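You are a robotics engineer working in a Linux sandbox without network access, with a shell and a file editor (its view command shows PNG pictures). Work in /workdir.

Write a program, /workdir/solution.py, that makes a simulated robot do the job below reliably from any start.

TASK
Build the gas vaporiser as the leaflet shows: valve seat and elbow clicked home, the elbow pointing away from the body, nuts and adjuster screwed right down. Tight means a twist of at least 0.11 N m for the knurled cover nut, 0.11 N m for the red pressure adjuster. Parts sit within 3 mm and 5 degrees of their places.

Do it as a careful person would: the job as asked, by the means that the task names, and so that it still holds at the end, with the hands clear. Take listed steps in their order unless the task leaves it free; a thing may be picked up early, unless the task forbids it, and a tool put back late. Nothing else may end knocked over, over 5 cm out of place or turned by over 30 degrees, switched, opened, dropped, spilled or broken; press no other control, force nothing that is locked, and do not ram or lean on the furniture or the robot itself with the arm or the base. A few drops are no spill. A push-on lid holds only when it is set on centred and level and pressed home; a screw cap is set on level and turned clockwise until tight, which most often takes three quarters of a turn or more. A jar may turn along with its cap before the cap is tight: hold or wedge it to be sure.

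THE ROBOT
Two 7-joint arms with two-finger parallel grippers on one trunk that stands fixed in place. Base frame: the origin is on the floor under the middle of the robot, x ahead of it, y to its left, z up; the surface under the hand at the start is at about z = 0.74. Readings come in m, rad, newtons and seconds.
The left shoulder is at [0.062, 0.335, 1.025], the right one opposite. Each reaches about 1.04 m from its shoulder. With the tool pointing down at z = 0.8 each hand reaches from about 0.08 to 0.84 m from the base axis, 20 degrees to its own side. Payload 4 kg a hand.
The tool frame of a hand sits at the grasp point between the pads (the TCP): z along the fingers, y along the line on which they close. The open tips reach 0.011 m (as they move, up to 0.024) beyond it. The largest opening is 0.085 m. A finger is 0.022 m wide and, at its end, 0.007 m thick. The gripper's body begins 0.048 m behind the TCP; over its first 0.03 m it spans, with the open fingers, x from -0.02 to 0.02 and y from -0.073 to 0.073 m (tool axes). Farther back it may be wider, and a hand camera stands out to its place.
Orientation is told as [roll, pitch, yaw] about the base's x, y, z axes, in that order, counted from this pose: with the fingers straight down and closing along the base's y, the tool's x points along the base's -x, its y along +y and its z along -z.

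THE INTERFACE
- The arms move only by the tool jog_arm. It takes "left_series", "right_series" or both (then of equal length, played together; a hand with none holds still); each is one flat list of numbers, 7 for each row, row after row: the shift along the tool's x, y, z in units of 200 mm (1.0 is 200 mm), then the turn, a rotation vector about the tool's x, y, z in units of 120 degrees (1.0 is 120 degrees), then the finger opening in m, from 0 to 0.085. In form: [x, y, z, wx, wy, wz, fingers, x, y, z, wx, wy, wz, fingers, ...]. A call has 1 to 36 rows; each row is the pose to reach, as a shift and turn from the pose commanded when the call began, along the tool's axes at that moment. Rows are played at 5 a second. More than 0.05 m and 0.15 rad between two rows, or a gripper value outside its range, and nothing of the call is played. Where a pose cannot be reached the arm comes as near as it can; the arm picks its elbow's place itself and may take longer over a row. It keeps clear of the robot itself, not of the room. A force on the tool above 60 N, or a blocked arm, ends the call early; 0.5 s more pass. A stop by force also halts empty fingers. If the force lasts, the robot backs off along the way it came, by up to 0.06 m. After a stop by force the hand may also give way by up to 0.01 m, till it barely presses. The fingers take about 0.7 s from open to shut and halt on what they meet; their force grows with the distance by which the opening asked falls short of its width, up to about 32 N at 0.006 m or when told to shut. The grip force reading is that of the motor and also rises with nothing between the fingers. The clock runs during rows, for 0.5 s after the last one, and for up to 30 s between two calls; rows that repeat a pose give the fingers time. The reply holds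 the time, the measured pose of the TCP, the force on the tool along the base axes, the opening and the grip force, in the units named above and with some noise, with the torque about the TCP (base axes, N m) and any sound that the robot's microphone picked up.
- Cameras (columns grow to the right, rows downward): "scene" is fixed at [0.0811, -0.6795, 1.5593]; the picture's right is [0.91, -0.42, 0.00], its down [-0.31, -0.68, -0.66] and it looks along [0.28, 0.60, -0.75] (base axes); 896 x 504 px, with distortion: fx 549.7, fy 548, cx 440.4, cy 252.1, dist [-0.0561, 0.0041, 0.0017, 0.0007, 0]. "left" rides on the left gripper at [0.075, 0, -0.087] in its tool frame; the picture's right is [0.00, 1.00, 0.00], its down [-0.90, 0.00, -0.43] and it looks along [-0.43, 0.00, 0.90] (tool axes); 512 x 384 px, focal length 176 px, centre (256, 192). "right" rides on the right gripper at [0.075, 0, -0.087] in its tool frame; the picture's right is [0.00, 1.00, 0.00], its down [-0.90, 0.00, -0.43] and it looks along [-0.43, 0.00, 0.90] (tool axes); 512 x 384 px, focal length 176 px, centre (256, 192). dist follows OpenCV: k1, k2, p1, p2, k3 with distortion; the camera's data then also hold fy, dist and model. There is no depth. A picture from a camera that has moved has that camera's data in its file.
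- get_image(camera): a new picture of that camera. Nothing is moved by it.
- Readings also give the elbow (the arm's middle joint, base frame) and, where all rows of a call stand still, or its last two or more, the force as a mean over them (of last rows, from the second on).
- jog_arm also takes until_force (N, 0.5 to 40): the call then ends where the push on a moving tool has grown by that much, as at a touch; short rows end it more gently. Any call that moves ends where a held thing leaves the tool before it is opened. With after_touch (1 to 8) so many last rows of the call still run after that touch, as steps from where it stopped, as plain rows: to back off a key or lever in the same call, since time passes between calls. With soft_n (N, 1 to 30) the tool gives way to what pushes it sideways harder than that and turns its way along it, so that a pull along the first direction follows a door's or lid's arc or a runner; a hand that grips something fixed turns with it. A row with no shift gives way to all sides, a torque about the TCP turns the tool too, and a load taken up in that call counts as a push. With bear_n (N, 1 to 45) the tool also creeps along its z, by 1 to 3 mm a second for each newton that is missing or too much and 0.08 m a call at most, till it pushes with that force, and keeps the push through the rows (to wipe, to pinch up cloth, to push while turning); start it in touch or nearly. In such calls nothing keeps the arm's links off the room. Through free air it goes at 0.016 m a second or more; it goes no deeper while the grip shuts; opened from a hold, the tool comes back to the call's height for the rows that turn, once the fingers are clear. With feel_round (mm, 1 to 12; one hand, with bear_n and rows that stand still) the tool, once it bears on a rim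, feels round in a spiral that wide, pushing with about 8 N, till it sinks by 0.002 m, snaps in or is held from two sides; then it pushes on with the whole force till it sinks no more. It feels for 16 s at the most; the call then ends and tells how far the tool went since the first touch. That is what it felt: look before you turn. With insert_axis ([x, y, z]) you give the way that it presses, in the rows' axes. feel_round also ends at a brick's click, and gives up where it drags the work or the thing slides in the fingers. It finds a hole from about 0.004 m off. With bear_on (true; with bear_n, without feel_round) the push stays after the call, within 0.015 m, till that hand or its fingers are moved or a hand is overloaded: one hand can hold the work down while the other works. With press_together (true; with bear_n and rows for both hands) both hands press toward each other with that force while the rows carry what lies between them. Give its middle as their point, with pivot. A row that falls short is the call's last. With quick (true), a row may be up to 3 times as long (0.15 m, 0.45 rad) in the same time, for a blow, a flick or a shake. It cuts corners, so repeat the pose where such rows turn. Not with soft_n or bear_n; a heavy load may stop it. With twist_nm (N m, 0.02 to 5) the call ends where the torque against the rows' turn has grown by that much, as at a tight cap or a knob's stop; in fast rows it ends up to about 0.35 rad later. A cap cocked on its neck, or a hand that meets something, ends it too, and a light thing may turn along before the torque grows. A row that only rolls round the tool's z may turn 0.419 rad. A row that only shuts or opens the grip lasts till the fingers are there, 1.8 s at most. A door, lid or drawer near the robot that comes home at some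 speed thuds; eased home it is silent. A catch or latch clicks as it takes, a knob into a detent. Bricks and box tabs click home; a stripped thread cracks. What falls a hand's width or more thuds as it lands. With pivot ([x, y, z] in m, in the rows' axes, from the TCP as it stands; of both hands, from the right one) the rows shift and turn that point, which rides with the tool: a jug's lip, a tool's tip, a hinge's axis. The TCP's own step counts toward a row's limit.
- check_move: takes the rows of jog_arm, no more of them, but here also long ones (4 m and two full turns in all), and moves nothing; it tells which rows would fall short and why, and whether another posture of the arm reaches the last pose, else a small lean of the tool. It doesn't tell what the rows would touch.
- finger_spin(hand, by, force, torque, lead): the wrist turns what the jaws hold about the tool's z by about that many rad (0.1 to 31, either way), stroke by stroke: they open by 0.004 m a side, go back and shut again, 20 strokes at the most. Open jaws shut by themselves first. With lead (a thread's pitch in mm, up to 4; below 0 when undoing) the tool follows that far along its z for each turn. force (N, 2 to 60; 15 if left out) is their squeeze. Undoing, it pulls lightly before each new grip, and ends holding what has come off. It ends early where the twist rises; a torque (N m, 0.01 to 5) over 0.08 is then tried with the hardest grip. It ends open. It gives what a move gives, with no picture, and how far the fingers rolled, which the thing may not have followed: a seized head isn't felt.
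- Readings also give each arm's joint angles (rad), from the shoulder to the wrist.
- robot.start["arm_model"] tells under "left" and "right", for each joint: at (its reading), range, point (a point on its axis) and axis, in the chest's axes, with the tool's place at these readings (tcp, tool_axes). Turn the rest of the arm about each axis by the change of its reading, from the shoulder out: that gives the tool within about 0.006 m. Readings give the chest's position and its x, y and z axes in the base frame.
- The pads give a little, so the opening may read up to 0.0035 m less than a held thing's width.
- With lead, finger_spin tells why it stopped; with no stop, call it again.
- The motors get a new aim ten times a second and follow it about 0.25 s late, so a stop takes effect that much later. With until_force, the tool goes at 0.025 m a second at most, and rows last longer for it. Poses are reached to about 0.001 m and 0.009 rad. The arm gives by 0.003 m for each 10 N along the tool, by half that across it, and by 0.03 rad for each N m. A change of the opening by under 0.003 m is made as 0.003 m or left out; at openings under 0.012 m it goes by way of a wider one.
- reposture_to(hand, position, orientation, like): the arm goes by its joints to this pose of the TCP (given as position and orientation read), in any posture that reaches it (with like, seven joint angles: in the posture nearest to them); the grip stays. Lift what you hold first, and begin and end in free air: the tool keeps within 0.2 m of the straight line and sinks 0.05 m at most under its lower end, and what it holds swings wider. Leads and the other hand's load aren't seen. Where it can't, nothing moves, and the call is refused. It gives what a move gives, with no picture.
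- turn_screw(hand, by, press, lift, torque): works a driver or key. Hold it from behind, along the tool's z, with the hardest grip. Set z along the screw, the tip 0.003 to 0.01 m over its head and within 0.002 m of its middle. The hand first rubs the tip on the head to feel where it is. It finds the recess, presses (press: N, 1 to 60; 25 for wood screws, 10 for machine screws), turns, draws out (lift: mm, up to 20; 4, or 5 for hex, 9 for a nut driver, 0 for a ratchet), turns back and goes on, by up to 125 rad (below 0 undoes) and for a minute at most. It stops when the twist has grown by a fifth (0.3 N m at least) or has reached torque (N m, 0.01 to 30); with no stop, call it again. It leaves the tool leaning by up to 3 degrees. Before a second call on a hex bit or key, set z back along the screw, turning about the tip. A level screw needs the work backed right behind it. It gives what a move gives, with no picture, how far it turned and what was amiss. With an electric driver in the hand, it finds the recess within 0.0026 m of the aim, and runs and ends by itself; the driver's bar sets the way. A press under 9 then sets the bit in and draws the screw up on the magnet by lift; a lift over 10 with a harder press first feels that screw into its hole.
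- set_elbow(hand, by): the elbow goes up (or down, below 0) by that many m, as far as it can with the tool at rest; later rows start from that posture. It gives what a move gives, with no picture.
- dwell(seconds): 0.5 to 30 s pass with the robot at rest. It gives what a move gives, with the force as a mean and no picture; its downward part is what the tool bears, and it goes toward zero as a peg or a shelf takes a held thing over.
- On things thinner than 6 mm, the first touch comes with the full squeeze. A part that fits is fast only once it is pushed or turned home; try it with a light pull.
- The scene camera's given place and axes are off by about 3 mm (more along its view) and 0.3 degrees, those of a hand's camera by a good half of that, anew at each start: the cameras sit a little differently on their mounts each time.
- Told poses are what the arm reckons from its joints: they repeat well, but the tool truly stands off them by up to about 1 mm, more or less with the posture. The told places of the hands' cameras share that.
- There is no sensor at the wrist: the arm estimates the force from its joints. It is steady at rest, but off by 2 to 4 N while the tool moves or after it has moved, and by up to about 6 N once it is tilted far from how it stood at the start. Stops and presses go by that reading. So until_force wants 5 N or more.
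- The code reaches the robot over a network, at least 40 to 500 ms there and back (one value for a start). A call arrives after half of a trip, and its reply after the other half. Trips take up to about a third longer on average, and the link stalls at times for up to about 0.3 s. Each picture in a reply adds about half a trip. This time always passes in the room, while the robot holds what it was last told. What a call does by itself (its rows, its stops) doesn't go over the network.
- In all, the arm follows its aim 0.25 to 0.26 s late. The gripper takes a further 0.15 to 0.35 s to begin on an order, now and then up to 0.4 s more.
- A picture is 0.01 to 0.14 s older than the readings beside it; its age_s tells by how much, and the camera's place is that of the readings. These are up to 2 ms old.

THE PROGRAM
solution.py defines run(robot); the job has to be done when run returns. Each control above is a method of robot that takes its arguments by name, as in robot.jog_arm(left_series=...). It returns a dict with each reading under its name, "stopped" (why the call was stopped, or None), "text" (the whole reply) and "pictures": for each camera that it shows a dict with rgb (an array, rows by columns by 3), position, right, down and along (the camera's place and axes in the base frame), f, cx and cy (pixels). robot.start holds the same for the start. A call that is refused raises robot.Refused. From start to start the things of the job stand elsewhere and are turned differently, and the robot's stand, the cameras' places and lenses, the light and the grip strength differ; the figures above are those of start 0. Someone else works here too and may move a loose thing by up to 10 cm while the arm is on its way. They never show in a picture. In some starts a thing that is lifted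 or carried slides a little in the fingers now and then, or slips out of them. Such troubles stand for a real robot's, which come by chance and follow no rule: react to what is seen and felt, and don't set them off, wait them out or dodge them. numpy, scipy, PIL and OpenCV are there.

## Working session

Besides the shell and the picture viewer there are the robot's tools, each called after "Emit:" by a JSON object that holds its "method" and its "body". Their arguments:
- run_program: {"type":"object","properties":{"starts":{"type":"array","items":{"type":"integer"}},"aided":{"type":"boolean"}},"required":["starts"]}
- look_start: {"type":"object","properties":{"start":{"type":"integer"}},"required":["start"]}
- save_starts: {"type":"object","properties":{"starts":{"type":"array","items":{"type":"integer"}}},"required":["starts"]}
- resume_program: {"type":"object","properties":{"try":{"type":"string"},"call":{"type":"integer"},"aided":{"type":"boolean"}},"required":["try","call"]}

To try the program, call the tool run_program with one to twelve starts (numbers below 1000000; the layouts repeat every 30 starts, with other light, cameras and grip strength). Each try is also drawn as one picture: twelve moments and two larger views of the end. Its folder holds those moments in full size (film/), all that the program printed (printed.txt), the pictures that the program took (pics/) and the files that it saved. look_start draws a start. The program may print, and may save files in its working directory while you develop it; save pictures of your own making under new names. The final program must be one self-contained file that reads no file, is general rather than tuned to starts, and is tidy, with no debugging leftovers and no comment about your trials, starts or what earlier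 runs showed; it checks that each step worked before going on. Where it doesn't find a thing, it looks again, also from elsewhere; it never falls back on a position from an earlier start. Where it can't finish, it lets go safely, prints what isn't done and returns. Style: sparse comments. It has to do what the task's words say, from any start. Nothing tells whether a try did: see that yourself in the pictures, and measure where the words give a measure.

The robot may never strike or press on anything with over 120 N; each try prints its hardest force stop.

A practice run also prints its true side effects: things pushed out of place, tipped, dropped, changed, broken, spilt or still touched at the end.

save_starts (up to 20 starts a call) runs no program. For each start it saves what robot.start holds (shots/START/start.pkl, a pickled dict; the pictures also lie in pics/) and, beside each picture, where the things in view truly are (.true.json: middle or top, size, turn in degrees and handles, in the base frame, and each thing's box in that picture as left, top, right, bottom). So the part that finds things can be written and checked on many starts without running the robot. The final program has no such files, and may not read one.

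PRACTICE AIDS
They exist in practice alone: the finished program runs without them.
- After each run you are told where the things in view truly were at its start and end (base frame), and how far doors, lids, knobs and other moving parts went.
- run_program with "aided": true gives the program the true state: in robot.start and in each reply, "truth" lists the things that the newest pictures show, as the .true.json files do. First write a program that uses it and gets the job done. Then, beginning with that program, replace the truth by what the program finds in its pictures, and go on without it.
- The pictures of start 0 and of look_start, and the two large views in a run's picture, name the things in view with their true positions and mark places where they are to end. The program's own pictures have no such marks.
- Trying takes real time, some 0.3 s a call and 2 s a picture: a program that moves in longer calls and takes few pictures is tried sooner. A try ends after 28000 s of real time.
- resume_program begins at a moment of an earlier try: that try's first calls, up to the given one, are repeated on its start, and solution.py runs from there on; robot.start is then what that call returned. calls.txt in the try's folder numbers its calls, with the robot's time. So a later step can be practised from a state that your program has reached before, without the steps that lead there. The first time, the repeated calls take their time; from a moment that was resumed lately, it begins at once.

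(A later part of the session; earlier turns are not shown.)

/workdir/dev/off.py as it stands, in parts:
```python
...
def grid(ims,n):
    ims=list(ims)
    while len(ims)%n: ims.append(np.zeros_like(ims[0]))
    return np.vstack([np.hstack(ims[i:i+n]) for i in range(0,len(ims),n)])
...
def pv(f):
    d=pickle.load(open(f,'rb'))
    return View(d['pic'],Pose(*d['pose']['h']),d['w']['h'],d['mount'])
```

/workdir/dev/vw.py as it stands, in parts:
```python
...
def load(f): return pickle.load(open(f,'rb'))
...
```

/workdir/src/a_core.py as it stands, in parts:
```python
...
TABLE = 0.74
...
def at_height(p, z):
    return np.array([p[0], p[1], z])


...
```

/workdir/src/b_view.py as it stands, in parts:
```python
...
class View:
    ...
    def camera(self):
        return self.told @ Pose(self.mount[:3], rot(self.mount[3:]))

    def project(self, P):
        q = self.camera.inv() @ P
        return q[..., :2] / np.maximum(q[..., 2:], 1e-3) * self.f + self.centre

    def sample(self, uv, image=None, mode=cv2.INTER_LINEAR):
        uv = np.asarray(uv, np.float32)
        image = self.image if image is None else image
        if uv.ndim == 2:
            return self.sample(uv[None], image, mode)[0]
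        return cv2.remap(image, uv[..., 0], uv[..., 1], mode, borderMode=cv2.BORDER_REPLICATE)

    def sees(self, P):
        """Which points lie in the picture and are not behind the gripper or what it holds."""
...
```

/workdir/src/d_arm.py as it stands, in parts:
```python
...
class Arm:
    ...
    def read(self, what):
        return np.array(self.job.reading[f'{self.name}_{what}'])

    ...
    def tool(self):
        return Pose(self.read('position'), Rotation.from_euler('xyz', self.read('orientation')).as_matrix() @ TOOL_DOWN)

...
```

Emit:
{"method": "run_program", "body": {"starts": [2,4,5,6,7,8,9,10,11,12], "aided": true}}

```text
start 2: the program ran to its end; ended at 25 s after 16 calls; force stops 0; side effects: none; picture: runs/013_start2/film.png
truly, at the start (base frame, m): vaporiser body middle [0.488, 0.021, 0.768], turned -90.0 degrees; bronze filter thimble middle [0.515, 0.174, 0.751], turned -149.0 degrees; valve rocker middle [0.49, 0.414, 0.745], turned 108.0 degrees; orange bossed diaphragm middle [0.348, 0.19, 0.749], turned 98.0 degrees; blue main spring middle [0.497, 0.241, 0.755], turned -96.0 degrees; nylon spring seat middle [0.483, 0.341, 0.747], turned 161.0 degrees; black tower cover middle [0.65, -0.292, 0.764], turned 29.0 degrees; brass valve seat middle [0.586, 0.093, 0.748], turned -51.0 degrees; knurled cover nut middle [0.391, -0.078, 0.746], turned 85.0 degrees; knurled cover nut middle [0.333, -0.104, 0.746], turned 94.0 degrees; knurled cover nut middle [0.49, -0.152, 0.746], turned 113.0 degrees; knurled cover nut middle [0.405, -0.246, 0.746], turned 79.0 degrees; red pressure adjuster middle [0.59, -0.05, 0.751], turned 90.0 degrees; green outlet elbow middle [0.45, -0.306, 0.751], turned 155.0 degrees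; vaporiser leaflet middle [0.721, 0.032, 0.873], turned -88.0 degrees
truly, at the end (base frame, m): vaporiser body middle [0.488, 0.021, 0.768], turned -90.0 degrees; bronze filter thimble middle [0.515, 0.174, 0.751], turned -149.0 degrees; valve rocker middle [0.49, 0.414, 0.745], turned 108.0 degrees; orange bossed diaphragm middle [0.348, 0.19, 0.749], turned 98.0 degrees; blue main spring middle [0.497, 0.241, 0.755], turned -96.0 degrees; nylon spring seat middle [0.483, 0.341, 0.747], turned 161.0 degrees; black tower cover middle [0.65, -0.292, 0.764], turned 29.0 degrees; brass valve seat middle [0.586, 0.093, 0.748], turned -51.0 degrees; knurled cover nut middle [0.391, -0.078, 0.746], turned 85.0 degrees; knurled cover nut middle [0.333, -0.104, 0.746], turned 94.0 degrees; knurled cover nut middle [0.49, -0.152, 0.746], turned 113.0 degrees; knurled cover nut middle [0.405, -0.246, 0.746], turned 79.0 degrees; red pressure adjuster middle [0.59, -0.05, 0.751], turned 90.0 degrees; green outlet elbow middle [0.45, -0.306, 0.751], turned 155.0 degrees

start 4: the program ran to its end; ended at 26 s after 16 calls; force stops 0; side effects: none; picture: runs/013_start4/film.png
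truly, at the start (base frame, m): vaporiser body middle [0.519, 0.017, 0.768], turned -80.0 degrees; bronze filter thimble middle [0.333, 0.321, 0.751], turned 50.0 degrees; valve rocker middle [0.326, 0.218, 0.745], turned -39.0 degrees; orange bossed diaphragm middle [0.616, 0.333, 0.749], turned -86.0 degrees; blue main spring middle [0.336, -0.066, 0.755], turned 20.0 degrees; nylon spring seat middle [0.417, 0.251, 0.747], turned -12.0 degrees; black tower cover middle [0.52, -0.238, 0.764], turned -91.0 degrees; brass valve seat middle [0.536, 0.168, 0.748], turned -143.0 degrees; knurled cover nut middle [0.399, -0.065, 0.746], turned 55.0 degrees; knurled cover nut middle [0.332, -0.218, 0.746], turned 88.0 degrees; knurled cover nut middle [0.371, -0.142, 0.746], turned 106.0 degrees; knurled cover nut middle [0.419, -0.253, 0.746], turned -82.0 degrees; red pressure adjuster middle [0.64, -0.128, 0.751], turned 144.0 degrees; green outlet elbow middle [0.62, -0.307, 0.751], turned -66.0 degrees
truly, at the end (base frame, m): vaporiser body middle [0.519, 0.017, 0.768], turned -80.0 degrees; bronze filter thimble middle [0.333, 0.321, 0.751], turned 50.0 degrees; valve rocker middle [0.326, 0.218, 0.745], turned -39.0 degrees; orange bossed diaphragm middle [0.616, 0.333, 0.749], turned -86.0 degrees; blue main spring middle [0.336, -0.066, 0.755], turned 20.0 degrees; nylon spring seat middle [0.417, 0.251, 0.747], turned -12.0 degrees; black tower cover middle [0.52, -0.238, 0.764], turned -91.0 degrees; brass valve seat middle [0.536, 0.168, 0.748], turned -143.0 degrees; knurled cover nut middle [0.399, -0.065, 0.746], turned 55.0 degrees; knurled cover nut middle [0.332, -0.218, 0.746], turned 88.0 degrees; knurled cover nut middle [0.371, -0.142, 0.746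], turned 106.0 degrees; knurled cover nut middle [0.419, -0.253, 0.746], turned -82.0 degrees; green outlet elbow middle [0.62, -0.307, 0.751], turned -66.0 degrees

start 5: the program ran to its end; ended at 28 s after 16 calls; force stops 0; side effects: none; picture: runs/013_start5/film.png
truly, at the start (base frame, m): vaporiser body middle [0.422, -0.019, 0.768], turned -84.0 degrees; bronze filter thimble middle [0.302, 0.428, 0.751], turned 145.0 degrees; valve rocker middle [0.491, 0.15, 0.745], turned -30.0 degrees; orange bossed diaphragm middle [0.333, 0.18, 0.749], turned -141.0 degrees; blue main spring middle [0.501, 0.243, 0.755], turned 158.0 degrees; nylon spring seat middle [0.542, 0.3, 0.747], turned 160.0 degrees; black tower cover middle [0.536, -0.209, 0.764], turned -78.0 degrees; brass valve seat middle [0.561, 0.155, 0.748], turned 90.0 degrees; knurled cover nut middle [0.289, -0.098, 0.746], turned -157.0 degrees; knurled cover nut middle [0.267, -0.184, 0.746], turned -115.0 degrees; knurled cover nut middle [0.335, -0.184, 0.746], turned -13.0 degrees; knurled cover nut middle [0.308, -0.249, 0.746], turned -67.0 degrees; red pressure adjuster middle [0.534, 0.031, 0.751], turned -118.0 degrees; green outlet elbow middle [0.418, -0.257, 0.751], turned 90.0 degrees; vaporiser leaflet middle [0.74, -0.047, 0.873], turned -96.0 degrees
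truly, at the end (base frame, m): vaporiser body middle [0.422, -0.019, 0.768], turned -84.0 degrees; bronze filter thimble middle [0.302, 0.428, 0.751], turned 145.0 degrees; valve rocker middle [0.491, 0.15, 0.745], turned -30.0 degrees; orange bossed diaphragm middle [0.333, 0.18, 0.749], turned -141.0 degrees; blue main spring middle [0.501, 0.243, 0.755], turned 158.0 degrees; nylon spring seat middle [0.542, 0.3, 0.747], turned 160.0 degrees; black tower cover middle [0.536, -0.209, 0.764], turned -78.0 degrees; brass valve seat middle [0.561, 0.155, 0.748], turned 90.0 degrees; knurled cover nut middle [0.289, -0.098, 0.746], turned -157.0 degrees; knurled cover nut middle [0.267, -0.184, 0.746], turned -115.0 degrees; knurled cover nut middle [0.335, -0.184, 0.746], turned -13.0 degrees; knurled cover nut middle [0.308, -0.249, 0.746], turned -67.0 degrees; red pressure adjuster middle [0.534, 0.031, 0.751], turned -118.0 degrees; green outlet elbow middle [0.418, -0.257, 0.751], turned 90.0 degrees

start 6: the program ran to its end; ended at 26 s after 16 calls; force stops 0; side effects: none; picture: runs/013_start6/film.png
truly, at the start (base frame, m): vaporiser body middle [0.557, 0.157, 0.768], turned -84.0 degrees; bronze filter thimble middle [0.47, 0.549, 0.751], turned -140.0 degrees; valve rocker middle [0.495, 0.312, 0.745], turned -152.0 degrees; orange bossed diaphragm middle [0.355, 0.079, 0.749], turned 45.0 degrees; blue main spring middle [0.526, 0.385, 0.755], turned -80.0 degrees; nylon spring seat middle [0.354, 0.337, 0.747], turned 77.0 degrees; black tower cover middle [0.676, -0.169, 0.764], turned -82.0 degrees; brass valve seat middle [0.562, 0.305, 0.748], turned 54.0 degrees; knurled cover nut middle [0.572, -0.021, 0.746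], turned -138.0 degrees; knurled cover nut middle [0.568, -0.094, 0.746], turned 16.0 degrees; knurled cover nut middle [0.477, -0.132, 0.746], turned -156.0 degrees; knurled cover nut middle [0.54, -0.212, 0.746], turned -48.0 degrees; red pressure adjuster middle [0.502, 0.048, 0.751], turned 97.0 degrees; green outlet elbow middle [0.599, -0.304, 0.751], turned 144.0 degrees; vaporiser leaflet middle [0.791, 0.153, 0.873], turned -97.0 degrees
truly, at the end (base frame, m): vaporiser body middle [0.557, 0.157, 0.768], turned -84.0 degrees; valve rocker middle [0.495, 0.312, 0.745], turned -152.0 degrees; orange bossed diaphragm middle [0.355, 0.079, 0.749], turned 45.0 degrees; blue main spring middle [0.526, 0.385, 0.755], turned -80.0 degrees; nylon spring seat middle [0.354, 0.337, 0.747], turned 77.0 degrees; black tower cover middle [0.676, -0.169, 0.764], turned -82.0 degrees; brass valve seat middle [0.562, 0.305, 0.748], turned 54.0 degrees; knurled cover nut middle [0.572, -0.021, 0.746], turned -138.0 degrees; knurled cover nut middle [0.568, -0.094, 0.746], turned 16.0 degrees; knurled cover nut middle [0.477, -0.132, 0.746], turned -156.0 degrees; knurled cover nut middle [0.54, -0.212, 0.746], turned -48.0 degrees; red pressure adjuster middle [0.502, 0.048, 0.751], turned 97.0 degrees; green outlet elbow middle [0.599, -0.304, 0.751], turned 144.0 degrees

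start 7: the program ran to its end; ended at 24 s after 16 calls; force stops 0; side effects: none; picture: runs/013_start7/film.png
truly, at the start (base frame, m): vaporiser body middle [0.473, 0.101, 0.768], turned -91.0 degrees; bronze filter thimble middle [0.47, 0.371, 0.751], turned -45.0 degrees; valve rocker middle [0.409, 0.53, 0.745], turned -141.0 degrees; orange bossed diaphragm middle [0.27, 0.083, 0.749], turned -96.0 degrees; blue main spring middle [0.562, 0.269, 0.755], turned -31.0 degrees; nylon spring seat middle [0.359, 0.265, 0.747], turned -28.0 degrees; black tower cover middle [0.52, -0.107, 0.764], turned 25.0 degrees; brass valve seat middle [0.503, 0.28, 0.748], turned 49.0 degrees; knurled cover nut middle [0.367, 0.002, 0.746], turned -37.0 degrees; knurled cover nut middle [0.334, -0.121, 0.746], turned 71.0 degrees; knurled cover nut middle [0.403, -0.2, 0.746], turned -32.0 degrees; knurled cover nut middle [0.485, -0.228, 0.746], turned -138.0 degrees; red pressure adjuster middle [0.561, 0.0, 0.751], turned 80.0 degrees; green outlet elbow middle [0.468, -0.327, 0.751], turned 4.0 degrees; vaporiser leaflet middle [0.737, -0.003, 0.873], turned -90.0 degrees
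truly, at the end (base frame, m): vaporiser body middle [0.473, 0.101, 0.768], turned -91.0 degrees; bronze filter thimble middle [0.47, 0.371, 0.751], turned -45.0 degrees; valve rocker middle [0.409, 0.53, 0.745], turned -141.0 degrees; orange bossed diaphragm middle [0.27, 0.083, 0.749], turned -96.0 degrees; blue main spring middle [0.562, 0.269, 0.755], turned -31.0 degrees; nylon spring seat middle [0.359, 0.265, 0.747], turned -28.0 degrees; black tower cover middle [0.52, -0.107, 0.764], turned 25.0 degrees; brass valve seat middle [0.503, 0.28, 0.748], turned 49.0 degrees; knurled cover nut middle [0.367, 0.002, 0.746], turned -37.0 degrees; knurled cover nut middle [0.334, -0.121, 0.746], turned 71.0 degrees; knurled cover nut middle [0.403, -0.2, 0.746], turned -32.0 degrees; knurled cover nut middle [0.485, -0.228, 0.746], turned -138.0 degrees; red pressure adjuster middle [0.561, 0.0, 0.751], turned 80.0 degrees; green outlet elbow middle [0.468, -0.327, 0.751], turned 4.0 degrees

start 8: the program ran to its end; ended at 23 s after 16 calls; force stops 0; side effects: none; picture: runs/013_start8/film.png
truly, at the start (base frame, m): vaporiser body middle [0.567, -0.004, 0.768], turned -90.0 degrees; bronze filter thimble middle [0.554, 0.163, 0.751], turned 73.0 degrees; valve rocker middle [0.415, 0.33, 0.745], turned 68.0 degrees; orange bossed diaphragm middle [0.414, 0.166, 0.749], turned -111.0 degrees; blue main spring middle [0.654, 0.307, 0.755], turned 150.0 degrees; nylon spring seat middle [0.598, 0.202, 0.747], turned -67.0 degrees; black tower cover middle [0.602, -0.208, 0.764], turned -95.0 degrees; brass valve seat middle [0.663, 0.171, 0.748], turned -86.0 degrees; knurled cover nut middle [0.448, -0.097, 0.746], turned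 -99.0 degrees; knurled cover nut middle [0.372, -0.073, 0.746], turned 97.0 degrees; knurled cover nut middle [0.376, -0.221, 0.746], turned 74.0 degrees; knurled cover nut middle [0.495, -0.265, 0.746], turned -26.0 degrees; red pressure adjuster middle [0.647, 0.018, 0.751], turned 118.0 degrees; green outlet elbow middle [0.606, -0.372, 0.751], turned 0.0 degrees
truly, at the end (base frame, m): vaporiser body middle [0.567, -0.004, 0.768], turned -90.0 degrees; bronze filter thimble middle [0.554, 0.163, 0.751], turned 73.0 degrees; valve rocker middle [0.415, 0.33, 0.745], turned 68.0 degrees; orange bossed diaphragm middle [0.414, 0.166, 0.749], turned -111.0 degrees; blue main spring middle [0.654, 0.307, 0.755], turned 150.0 degrees; nylon spring seat middle [0.598, 0.202, 0.747], turned -67.0 degrees; black tower cover middle [0.602, -0.208, 0.764], turned -95.0 degrees; brass valve seat middle [0.663, 0.171, 0.748], turned -86.0 degrees; knurled cover nut middle [0.448, -0.097, 0.746], turned -99.0 degrees; knurled cover nut middle [0.372, -0.073, 0.746], turned 97.0 degrees; knurled cover nut middle [0.376, -0.221, 0.746], turned 74.0 degrees; knurled cover nut middle [0.495, -0.265, 0.746], turned -26.0 degrees; red pressure adjuster middle [0.647, 0.018, 0.751], turned 118.0 degrees; green outlet elbow middle [0.606, -0.372, 0.751], turned 0.0 degrees

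start 9: the program ran to its end; ended at 25 s after 16 calls; force stops 0; side effects: none; picture: runs/013_start9/film.png
truly, at the start (base frame, m): vaporiser body middle [0.467, 0.096, 0.768], turned -90.0 degrees; bronze filter thimble middle [0.5, 0.22, 0.751], turned 59.0 degrees; valve rocker middle [0.4, 0.31, 0.745], turned 109.0 degrees; orange bossed diaphragm middle [0.308, 0.153, 0.749], turned 95.0 degrees; blue main spring middle [0.498, 0.409, 0.755], turned 94.0 degrees; nylon spring seat middle [0.311, 0.42, 0.747], turned -65.0 degrees; black tower cover middle [0.52, -0.133, 0.764], turned 176.0 degrees; brass valve seat middle [0.596, 0.192, 0.748], turned -88.0 degrees; knurled cover nut middle [0.423, -0.065, 0.746], turned -141.0 degrees; knurled cover nut middle [0.375, -0.037, 0.746], turned 100.0 degrees; knurled cover nut middle [0.332, -0.155, 0.746], turned -66.0 degrees; knurled cover nut middle [0.379, -0.238, 0.746], turned 150.0 degrees; red pressure adjuster middle [0.583, 0.085, 0.751], turned -29.0 degrees; green outlet elbow middle [0.478, -0.291, 0.756], turned -40.0 degrees; vaporiser leaflet middle [0.72, 0.129, 0.873], turned -89.0 degrees
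truly, at the end (base frame, m): vaporiser body middle [0.467, 0.096, 0.768], turned -90.0 degrees; bronze filter thimble middle [0.5, 0.22, 0.751], turned 59.0 degrees; valve rocker middle [0.4, 0.31, 0.745], turned 109.0 degrees; orange bossed diaphragm middle [0.308, 0.153, 0.749], turned 95.0 degrees; blue main spring middle [0.498, 0.409, 0.755], turned 94.0 degrees; nylon spring seat middle [0.311, 0.42, 0.747], turned -65.0 degrees; black tower cover middle [0.52, -0.133, 0.764], turned 176.0 degrees; brass valve seat middle [0.596, 0.192, 0.748], turned -88.0 degrees; knurled cover nut middle [0.423, -0.065, 0.746], turned -141.0 degrees; knurled cover nut middle [0.375, -0.037, 0.746], turned 100.0 degrees; knurled cover nut middle [0.332, -0.155, 0.746], turned -66.0 degrees; knurled cover nut middle [0.379, -0.238, 0.746], turned 150.0 degrees; red pressure adjuster middle [0.583, 0.085, 0.751], turned -29.0 degrees; green outlet elbow middle [0.478, -0.291, 0.756], turned -40.0 degrees

start 10: the program ran to its end; ended at 25 s after 16 calls; force stops 0; side effects: none; picture: runs/013_start10/film.png
truly, at the start (base frame, m): vaporiser body middle [0.567, 0.096, 0.768], turned -90.0 degrees; bronze filter thimble middle [0.709, 0.494, 0.751], turned 107.0 degrees; valve rocker middle [0.685, 0.156, 0.745], turned -101.0 degrees; orange bossed diaphragm middle [0.451, 0.274, 0.749], turned 148.0 degrees; blue main spring middle [0.588, 0.367, 0.755], turned 141.0 degrees; nylon spring seat middle [0.347, 0.268, 0.747], turned -11.0 degrees; black tower cover middle [0.723, -0.227, 0.764], turned 68.0 degrees; brass valve seat middle [0.672, 0.096, 0.748], turned -107.0 degrees; knurled cover nut middle [0.601, -0.031, 0.746],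 turned -163.0 degrees; knurled cover nut middle [0.379, 0.03, 0.746], turned 90.0 degrees; knurled cover nut middle [0.5, -0.167, 0.746], turned 6.0 degrees; knurled cover nut middle [0.372, -0.165, 0.746], turned -99.0 degrees; red pressure adjuster middle [0.681, 0.033, 0.751], turned -173.0 degrees; green outlet elbow middle [0.563, -0.282, 0.751], turned -71.0 degrees; vaporiser leaflet middle [0.834, 0.132, 0.873], turned -86.0 degrees
truly, at the end (base frame, m): vaporiser body middle [0.567, 0.096, 0.768], turned -90.0 degrees; valve rocker middle [0.685, 0.156, 0.745], turned -101.0 degrees; orange bossed diaphragm middle [0.451, 0.274, 0.749], turned 148.0 degrees; blue main spring middle [0.588, 0.367, 0.755], turned 141.0 degrees; nylon spring seat middle [0.347, 0.268, 0.747], turned -11.0 degrees; black tower cover middle [0.723, -0.227, 0.764], turned 68.0 degrees; brass valve seat middle [0.672, 0.096, 0.748], turned -107.0 degrees; knurled cover nut middle [0.601, -0.031, 0.746], turned -163.0 degrees; knurled cover nut middle [0.379, 0.03, 0.746], turned 90.0 degrees; knurled cover nut middle [0.372, -0.165, 0.746], turned -99.0 degrees; red pressure adjuster middle [0.681, 0.033, 0.751], turned -173.0 degrees; green outlet elbow middle [0.563, -0.282, 0.751], turned -71.0 degrees

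start 11: the program ran to its end; ended at 26 s after 16 calls; force stops 0; side effects: none; picture: runs/013_start11/film.png
truly, at the start (base frame, m): vaporiser body middle [0.562, -0.03, 0.768], turned -59.0 degrees; bronze filter thimble middle [0.75, 0.204, 0.751], turned -177.0 degrees; valve rocker middle [0.462, 0.207, 0.745], turned -176.0 degrees; orange bossed diaphragm middle [0.754, 0.32, 0.749], turned 103.0 degrees; blue main spring middle [0.737, 0.01, 0.755], turned -166.0 degrees; nylon spring seat middle [0.628, 0.178, 0.747], turned -21.0 degrees; black tower cover middle [0.692, -0.354, 0.764], turned -127.0 degrees; brass valve seat middle [0.71, 0.125, 0.748], turned -151.0 degrees; knurled cover nut middle [0.423, -0.119, 0.746], turned 142.0 degrees; knurled cover nut middle [0.402, -0.171, 0.746], turned 107.0 degrees; knurled cover nut middle [0.457, -0.254, 0.746], turned -110.0 degrees; knurled cover nut middle [0.395, -0.261, 0.746], turned -64.0 degrees; red pressure adjuster middle [0.657, -0.209, 0.751], turned 106.0 degrees; green outlet elbow middle [0.451, -0.385, 0.751], turned -7.0 degrees
truly, at the end (base frame, m): vaporiser body middle [0.562, -0.03, 0.768], turned -59.0 degrees; bronze filter thimble middle [0.75, 0.204, 0.751], turned -177.0 degrees; valve rocker middle [0.462, 0.207, 0.745], turned -176.0 degrees; orange bossed diaphragm middle [0.754, 0.32, 0.749], turned 103.0 degrees; blue main spring middle [0.737, 0.01, 0.755], turned -166.0 degrees; nylon spring seat middle [0.628, 0.178, 0.747], turned -21.0 degrees; black tower cover middle [0.692, -0.354, 0.764], turned -127.0 degrees; brass valve seat middle [0.71, 0.125, 0.748], turned -151.0 degrees; knurled cover nut middle [0.423, -0.119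, 0.746], turned 142.0 degrees; knurled cover nut middle [0.402, -0.171, 0.746], turned 107.0 degrees; knurled cover nut middle [0.457, -0.254, 0.746], turned -110.0 degrees; knurled cover nut middle [0.395, -0.261, 0.746], turned -64.0 degrees; red pressure adjuster middle [0.657, -0.209, 0.751], turned 106.0 degrees; green outlet elbow middle [0.451, -0.385, 0.751], turned -7.0 degrees

start 12: the program ran to its end; ended at 29 s after 16 calls; force stops 0; side effects: none; picture: runs/013_start12/film.png
truly, at the start (base frame, m): vaporiser body middle [0.485, -0.053, 0.768], turned -85.0 degrees; bronze filter thimble middle [0.593, 0.018, 0.751], turned -56.0 degrees; valve rocker middle [0.309, 0.047, 0.745], turned -112.0 degrees; orange bossed diaphragm middle [0.569, 0.204, 0.749], turned 70.0 degrees; blue main spring middle [0.364, 0.085, 0.755], turned -175.0 degrees; nylon spring seat middle [0.401, 0.213, 0.747], turned 70.0 degrees; black tower cover middle [0.55, -0.256, 0.764], turned 133.0 degrees; brass valve seat middle [0.515, 0.075, 0.748], turned 47.0 degrees; knurled cover nut middle [0.36, -0.185, 0.746], turned 54.0 degrees; knurled cover nut middle [0.418, -0.192, 0.746], turned -8.0 degrees; knurled cover nut middle [0.394, -0.401, 0.746], turned -26.0 degrees; knurled cover nut middle [0.444, -0.386, 0.746], turned -9.0 degrees; red pressure adjuster middle [0.655, -0.106, 0.751], turned -53.0 degrees; green outlet elbow middle [0.428, -0.28, 0.751], turned 78.0 degrees; vaporiser leaflet middle [0.796, -0.05, 0.873], turned -90.0 degrees
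truly, at the end (base frame, m): vaporiser body middle [0.485, -0.053, 0.768], turned -85.0 degrees; bronze filter thimble middle [0.593, 0.018, 0.751], turned -56.0 degrees; valve rocker middle [0.309, 0.047, 0.745], turned -112.0 degrees; orange bossed diaphragm middle [0.569, 0.204, 0.749], turned 70.0 degrees; blue main spring middle [0.364, 0.085, 0.755], turned -175.0 degrees; nylon spring seat middle [0.401, 0.213, 0.747], turned 70.0 degrees; black tower cover middle [0.55, -0.256, 0.764], turned 133.0 degrees; brass valve seat middle [0.515, 0.075, 0.748], turned 47.0 degrees; knurled cover nut middle [0.36, -0.185, 0.746], turned 54.0 degrees; knurled cover nut middle [0.418, -0.192, 0.746], turned -8.0 degrees; knurled cover nut middle [0.394, -0.401, 0.746], turned -26.0 degrees; knurled cover nut middle [0.444, -0.386, 0.746], turned -9.0 degrees; red pressure adjuster middle [0.655, -0.106, 0.751], turned -53.0 degrees; green outlet elbow middle [0.428, -0.28, 0.751], turned 78.0 degrees
```

```bash
cd /workdir; ls -la --time-style=full-iso runs/013*/sv_right0.pkl | awk '{print $7,$9}'
```

```text
17:46:40.640701568 runs/013_start10/sv_right0.pkl
17:46:23.332900207 runs/013_start11/sv_right0.pkl
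17:46:24.282136124 runs/013_start12/sv_right0.pkl
17:46:04.846182899 runs/013_start2/sv_right0.pkl
17:46:06.863255479 runs/013_start4/sv_right0.pkl
17:46:05.782838686 runs/013_start5/sv_right0.pkl
17:46:24.318412103 runs/013_start6/sv_right0.pkl
17:46:23.035800118 runs/013_start7/sv_right0.pkl
17:46:41.922793848 runs/013_start8/sv_right0.pkl
17:46:07.061207356 runs/013_start9/sv_right0.pkl
```

```bash
cd /workdir && cat > dev/t4.py <<'EOF'
exec(open('dev/off.py').read())
import sys
ims=[]
for s in sys.argv[1:]:
    for n in ('left0','left1','left2','right2','right1','right0'):
        ims.append(pv(f'runs/013_start{s}/sv_{n}.pkl').rgb[:,:,::-1])
cv2.imwrite('v/a.png',grid(ims,3))
EOF
python dev/t4.py 10 11
```

```text
(no output)
```

View /workdir/v/a.png

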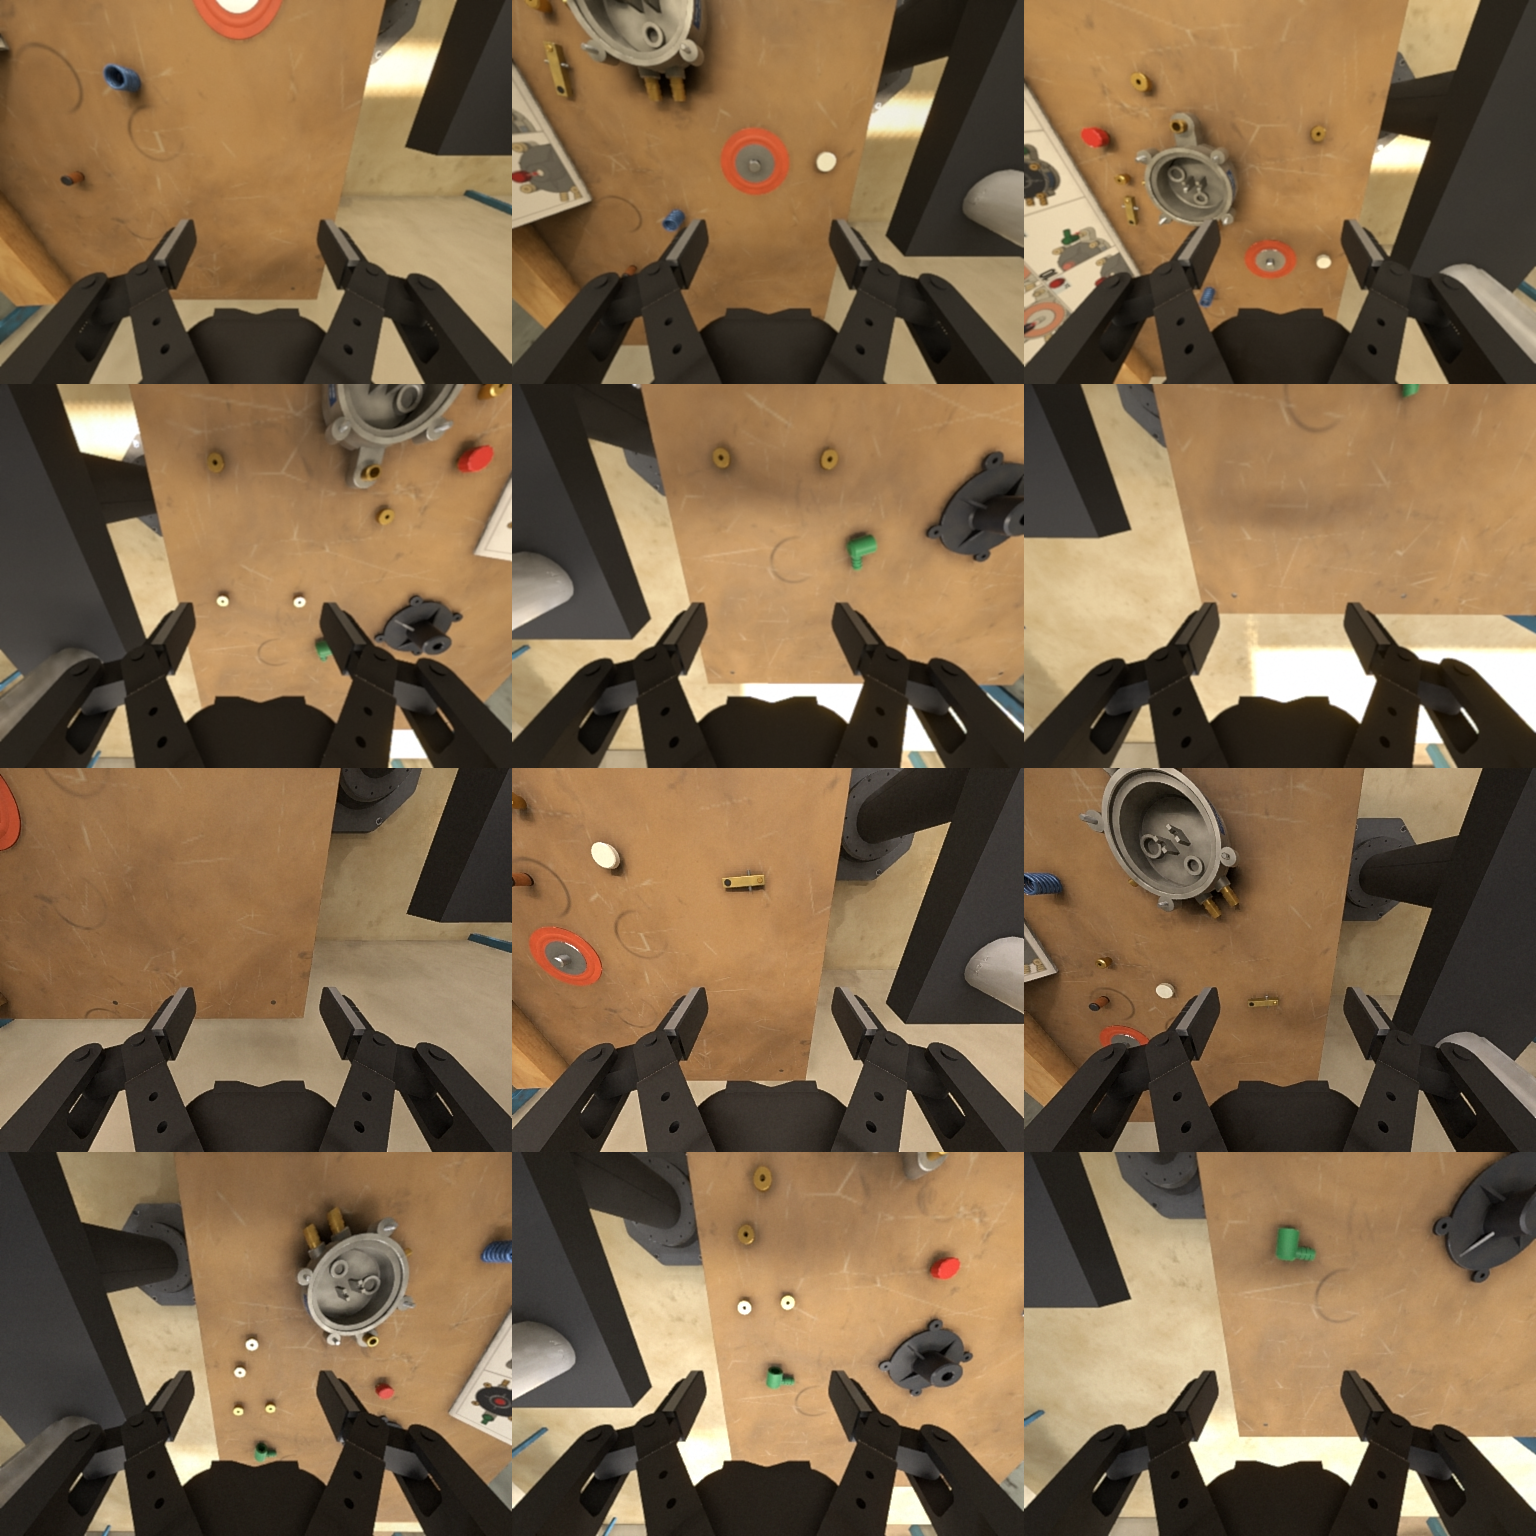

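```bash
cd /workdir && cat > dev/t5.py <<'EOF'
exec(open('dev/off.py').read())
import collections
def feat(c):
    c=np.log(np.asarray(c,float)+6); return np.stack([c[...,0]-c[...,1],c[...,1]-c[...,2],c[...,1]],-1)
S=collections.defaultdict(list); TB=[]
for d in sorted(glob.glob('runs/013_*')):
    for f in sorted(glob.glob(d+'/sv_*.pkl')):
        v=pv(f); T=json.load(open(f[:-3]+'json'))
        x,y=np.meshgrid(np.arange(0.35,0.6,0.004),np.arange(-0.1,0.1,0.004)+v.camera.p[1])
        P=np.c_[x.ravel(),y.ravel(),np.full(x.size,TABLE)]; P=P[v.sees(P)]
        F=feat(v.sample(v.project(P))); tb=np.median(F,0); TB.append(np.r_[tb,np.percentile(abs(F-tb),70,axis=0)])
        for t in T:
            if 'leaf' in t['name']: continue
            c=np.array(t['centre']); r=min(t['size'][:2])*0.36
            if 'rocker' in t['name']: r=0.004
            q=np.array([[a,b,0] for a in np.linspace(-r,r,9) for b in np.linspace(-r,r,9) if np.hypot(a,b)<=r])
            z=t['foot_top_z'][1]-0.001 if t['size'][0]<0.04 or 'rocker' in t['name'] else c[2]
            P=at_height(c,z)+q
            if not v.sees(P).all(): continue
            S[t['name']].append(np.median(feat(v.sample(v.project(P))),0)-tb)
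print('table',np.percentile(TB,[0,10,50,90,100],axis=0).round(2))
for k,a in S.items(): print(k,len(a),np.percentile(a,[0,10,50,90,100],axis=0).round(2).T.tolist())
EOF
python dev/t5.py
```

```text
table [[0.2  0.3  4.28 0.01 0.02 0.04]
 [0.23 0.32 4.46 0.01 0.02 0.06]
 [0.25 0.37 4.73 0.02 0.04 0.13]
 [0.32 0.45 4.92 0.13 0.15 0.22]
 [0.34 0.49 5.   0.19 0.2  0.25]]
bronze filter thimble 15 [[-0.23, -0.23, -0.18, -0.14, -0.08], [-0.34, -0.34, -0.29, -0.21, -0.19], [-0.95, -0.93, -0.78, -0.6, -0.33]]
blue main spring 11 [[-0.56, -0.55, -0.53, -0.49, -0.49], [-0.71, -0.71, -0.7, -0.64, -0.63], [-1.86, -1.71, -1.17, -0.64, -0.61]]
valve rocker 18 [[-0.11, -0.11, -0.07, -0.06, -0.04], [0.11, 0.11, 0.2, 0.21, 0.23], [-0.05, 0.01, 0.08, 0.38, 0.51]]
orange bossed diaphragm 12 [[-0.22, -0.21, -0.14, -0.1, 0.05], [-0.3, -0.29, -0.26, -0.2, -0.17], [-0.33, -0.3, -0.09, 0.03, 0.14]]
nylon spring seat 13 [[-0.27, -0.24, -0.22, -0.21, -0.21], [-0.27, -0.27, -0.25, -0.23, -0.23], [0.57, 0.6, 0.65, 0.68, 0.71]]
vaporiser body 14 [[-0.2, -0.2, -0.19, -0.18, -0.17], [-0.24, -0.24, -0.22, -0.19, -0.18], [-0.22, -0.2, -0.16, 0.06, 0.18]]
brass valve seat 13 [[-0.03, -0.02, 0.01, 0.02, 0.03], [0.26, 0.28, 0.31, 0.41, 0.42], [-0.24, -0.22, -0.13, 0.02, 0.04]]
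knurled cover nut 69 [[-0.29, -0.24, -0.06, 0.01, 0.03], [-0.32, -0.17, 0.22, 0.35, 0.38], [-0.26, -0.08, 0.59, 0.84, 0.98]]
red pressure adjuster 17 [[0.67, 0.71, 0.87, 0.89, 0.95], [-0.2, -0.19, -0.15, -0.11, -0.08], [-0.76, -0.7, -0.58, -0.34, -0.27]]
green outlet elbow 12 [[-0.92, -0.87, -0.78, -0.69, -0.57], [-0.01, 0.04, 0.12, 0.16, 0.16], [-0.29, -0.16, 0.0, 0.3, 0.35]]
black tower cover 7 [[-0.22, -0.22, -0.21, -0.2, -0.2], [-0.31, -0.31, -0.31, -0.3, -0.3], [-0.91, -0.82, -0.62, -0.22, 0.09]]
length of timber 2 [[-0.01, -0.01, -0.0, 0.0, 0.0], [0.09, 0.09, 0.09, 0.09, 0.09], [0.13, 0.13, 0.16, 0.19, 0.2]]
```

```bash
cd /workdir && cat > dev/t6.py <<'EOF'
exec(open('dev/off.py').read())
import sys
def feat(c):
    c=np.log(np.asarray(c,np.float32)+6); return np.stack([c[...,0]-c[...,1],c[...,1]-c[...,2],c[...,1]],-1)
ims=[]
for f in sys.argv[1:]:
    v=pv(f); c=v.camera.p; k=np.arange(-256,256)*0.00125
    x,y=np.meshgrid(c[0]+k,c[1]+k); P=np.stack([x,y,np.full(x.shape,TABLE+0.008)],-1); ok=v.sees(P)
    rgb=v.sample(v.project(P)); F=feat(rgb)
    m=ok&(F[...,0]>0.16)&(F[...,0]<0.45)&(F[...,1]>0.25)&(F[...,1]<0.65); tb=np.median(F[m],0)
    D=F-tb; d=np.hypot(D[...,0],D[...,1])
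    vis=np.clip(128+D[...,[2,1,0]]*[100,400,400],0,255).astype(np.uint8)
    rows=np.where(ok.any(1))[0]; r0=min(rows[0],512-330) if c[1]<v.tool.p[1] else max(0,rows[-1]-330)
    ims+=[(a*ok[...,None])[r0:r0+330].astype(np.uint8) for a in (rgb[...,::-1],vis,np.clip(d*800,0,255)[...,None].repeat(3,2))]
cv2.imwrite('v/a.png',grid(ims,3))
EOF
python dev/t6.py runs/013_start10/sv_left2.pkl runs/013_start12/sv_right2.pkl runs/013_start5/sv_left1.pkl runs/013_start2/sv_right2.pkl
```

```text
(no output)
```

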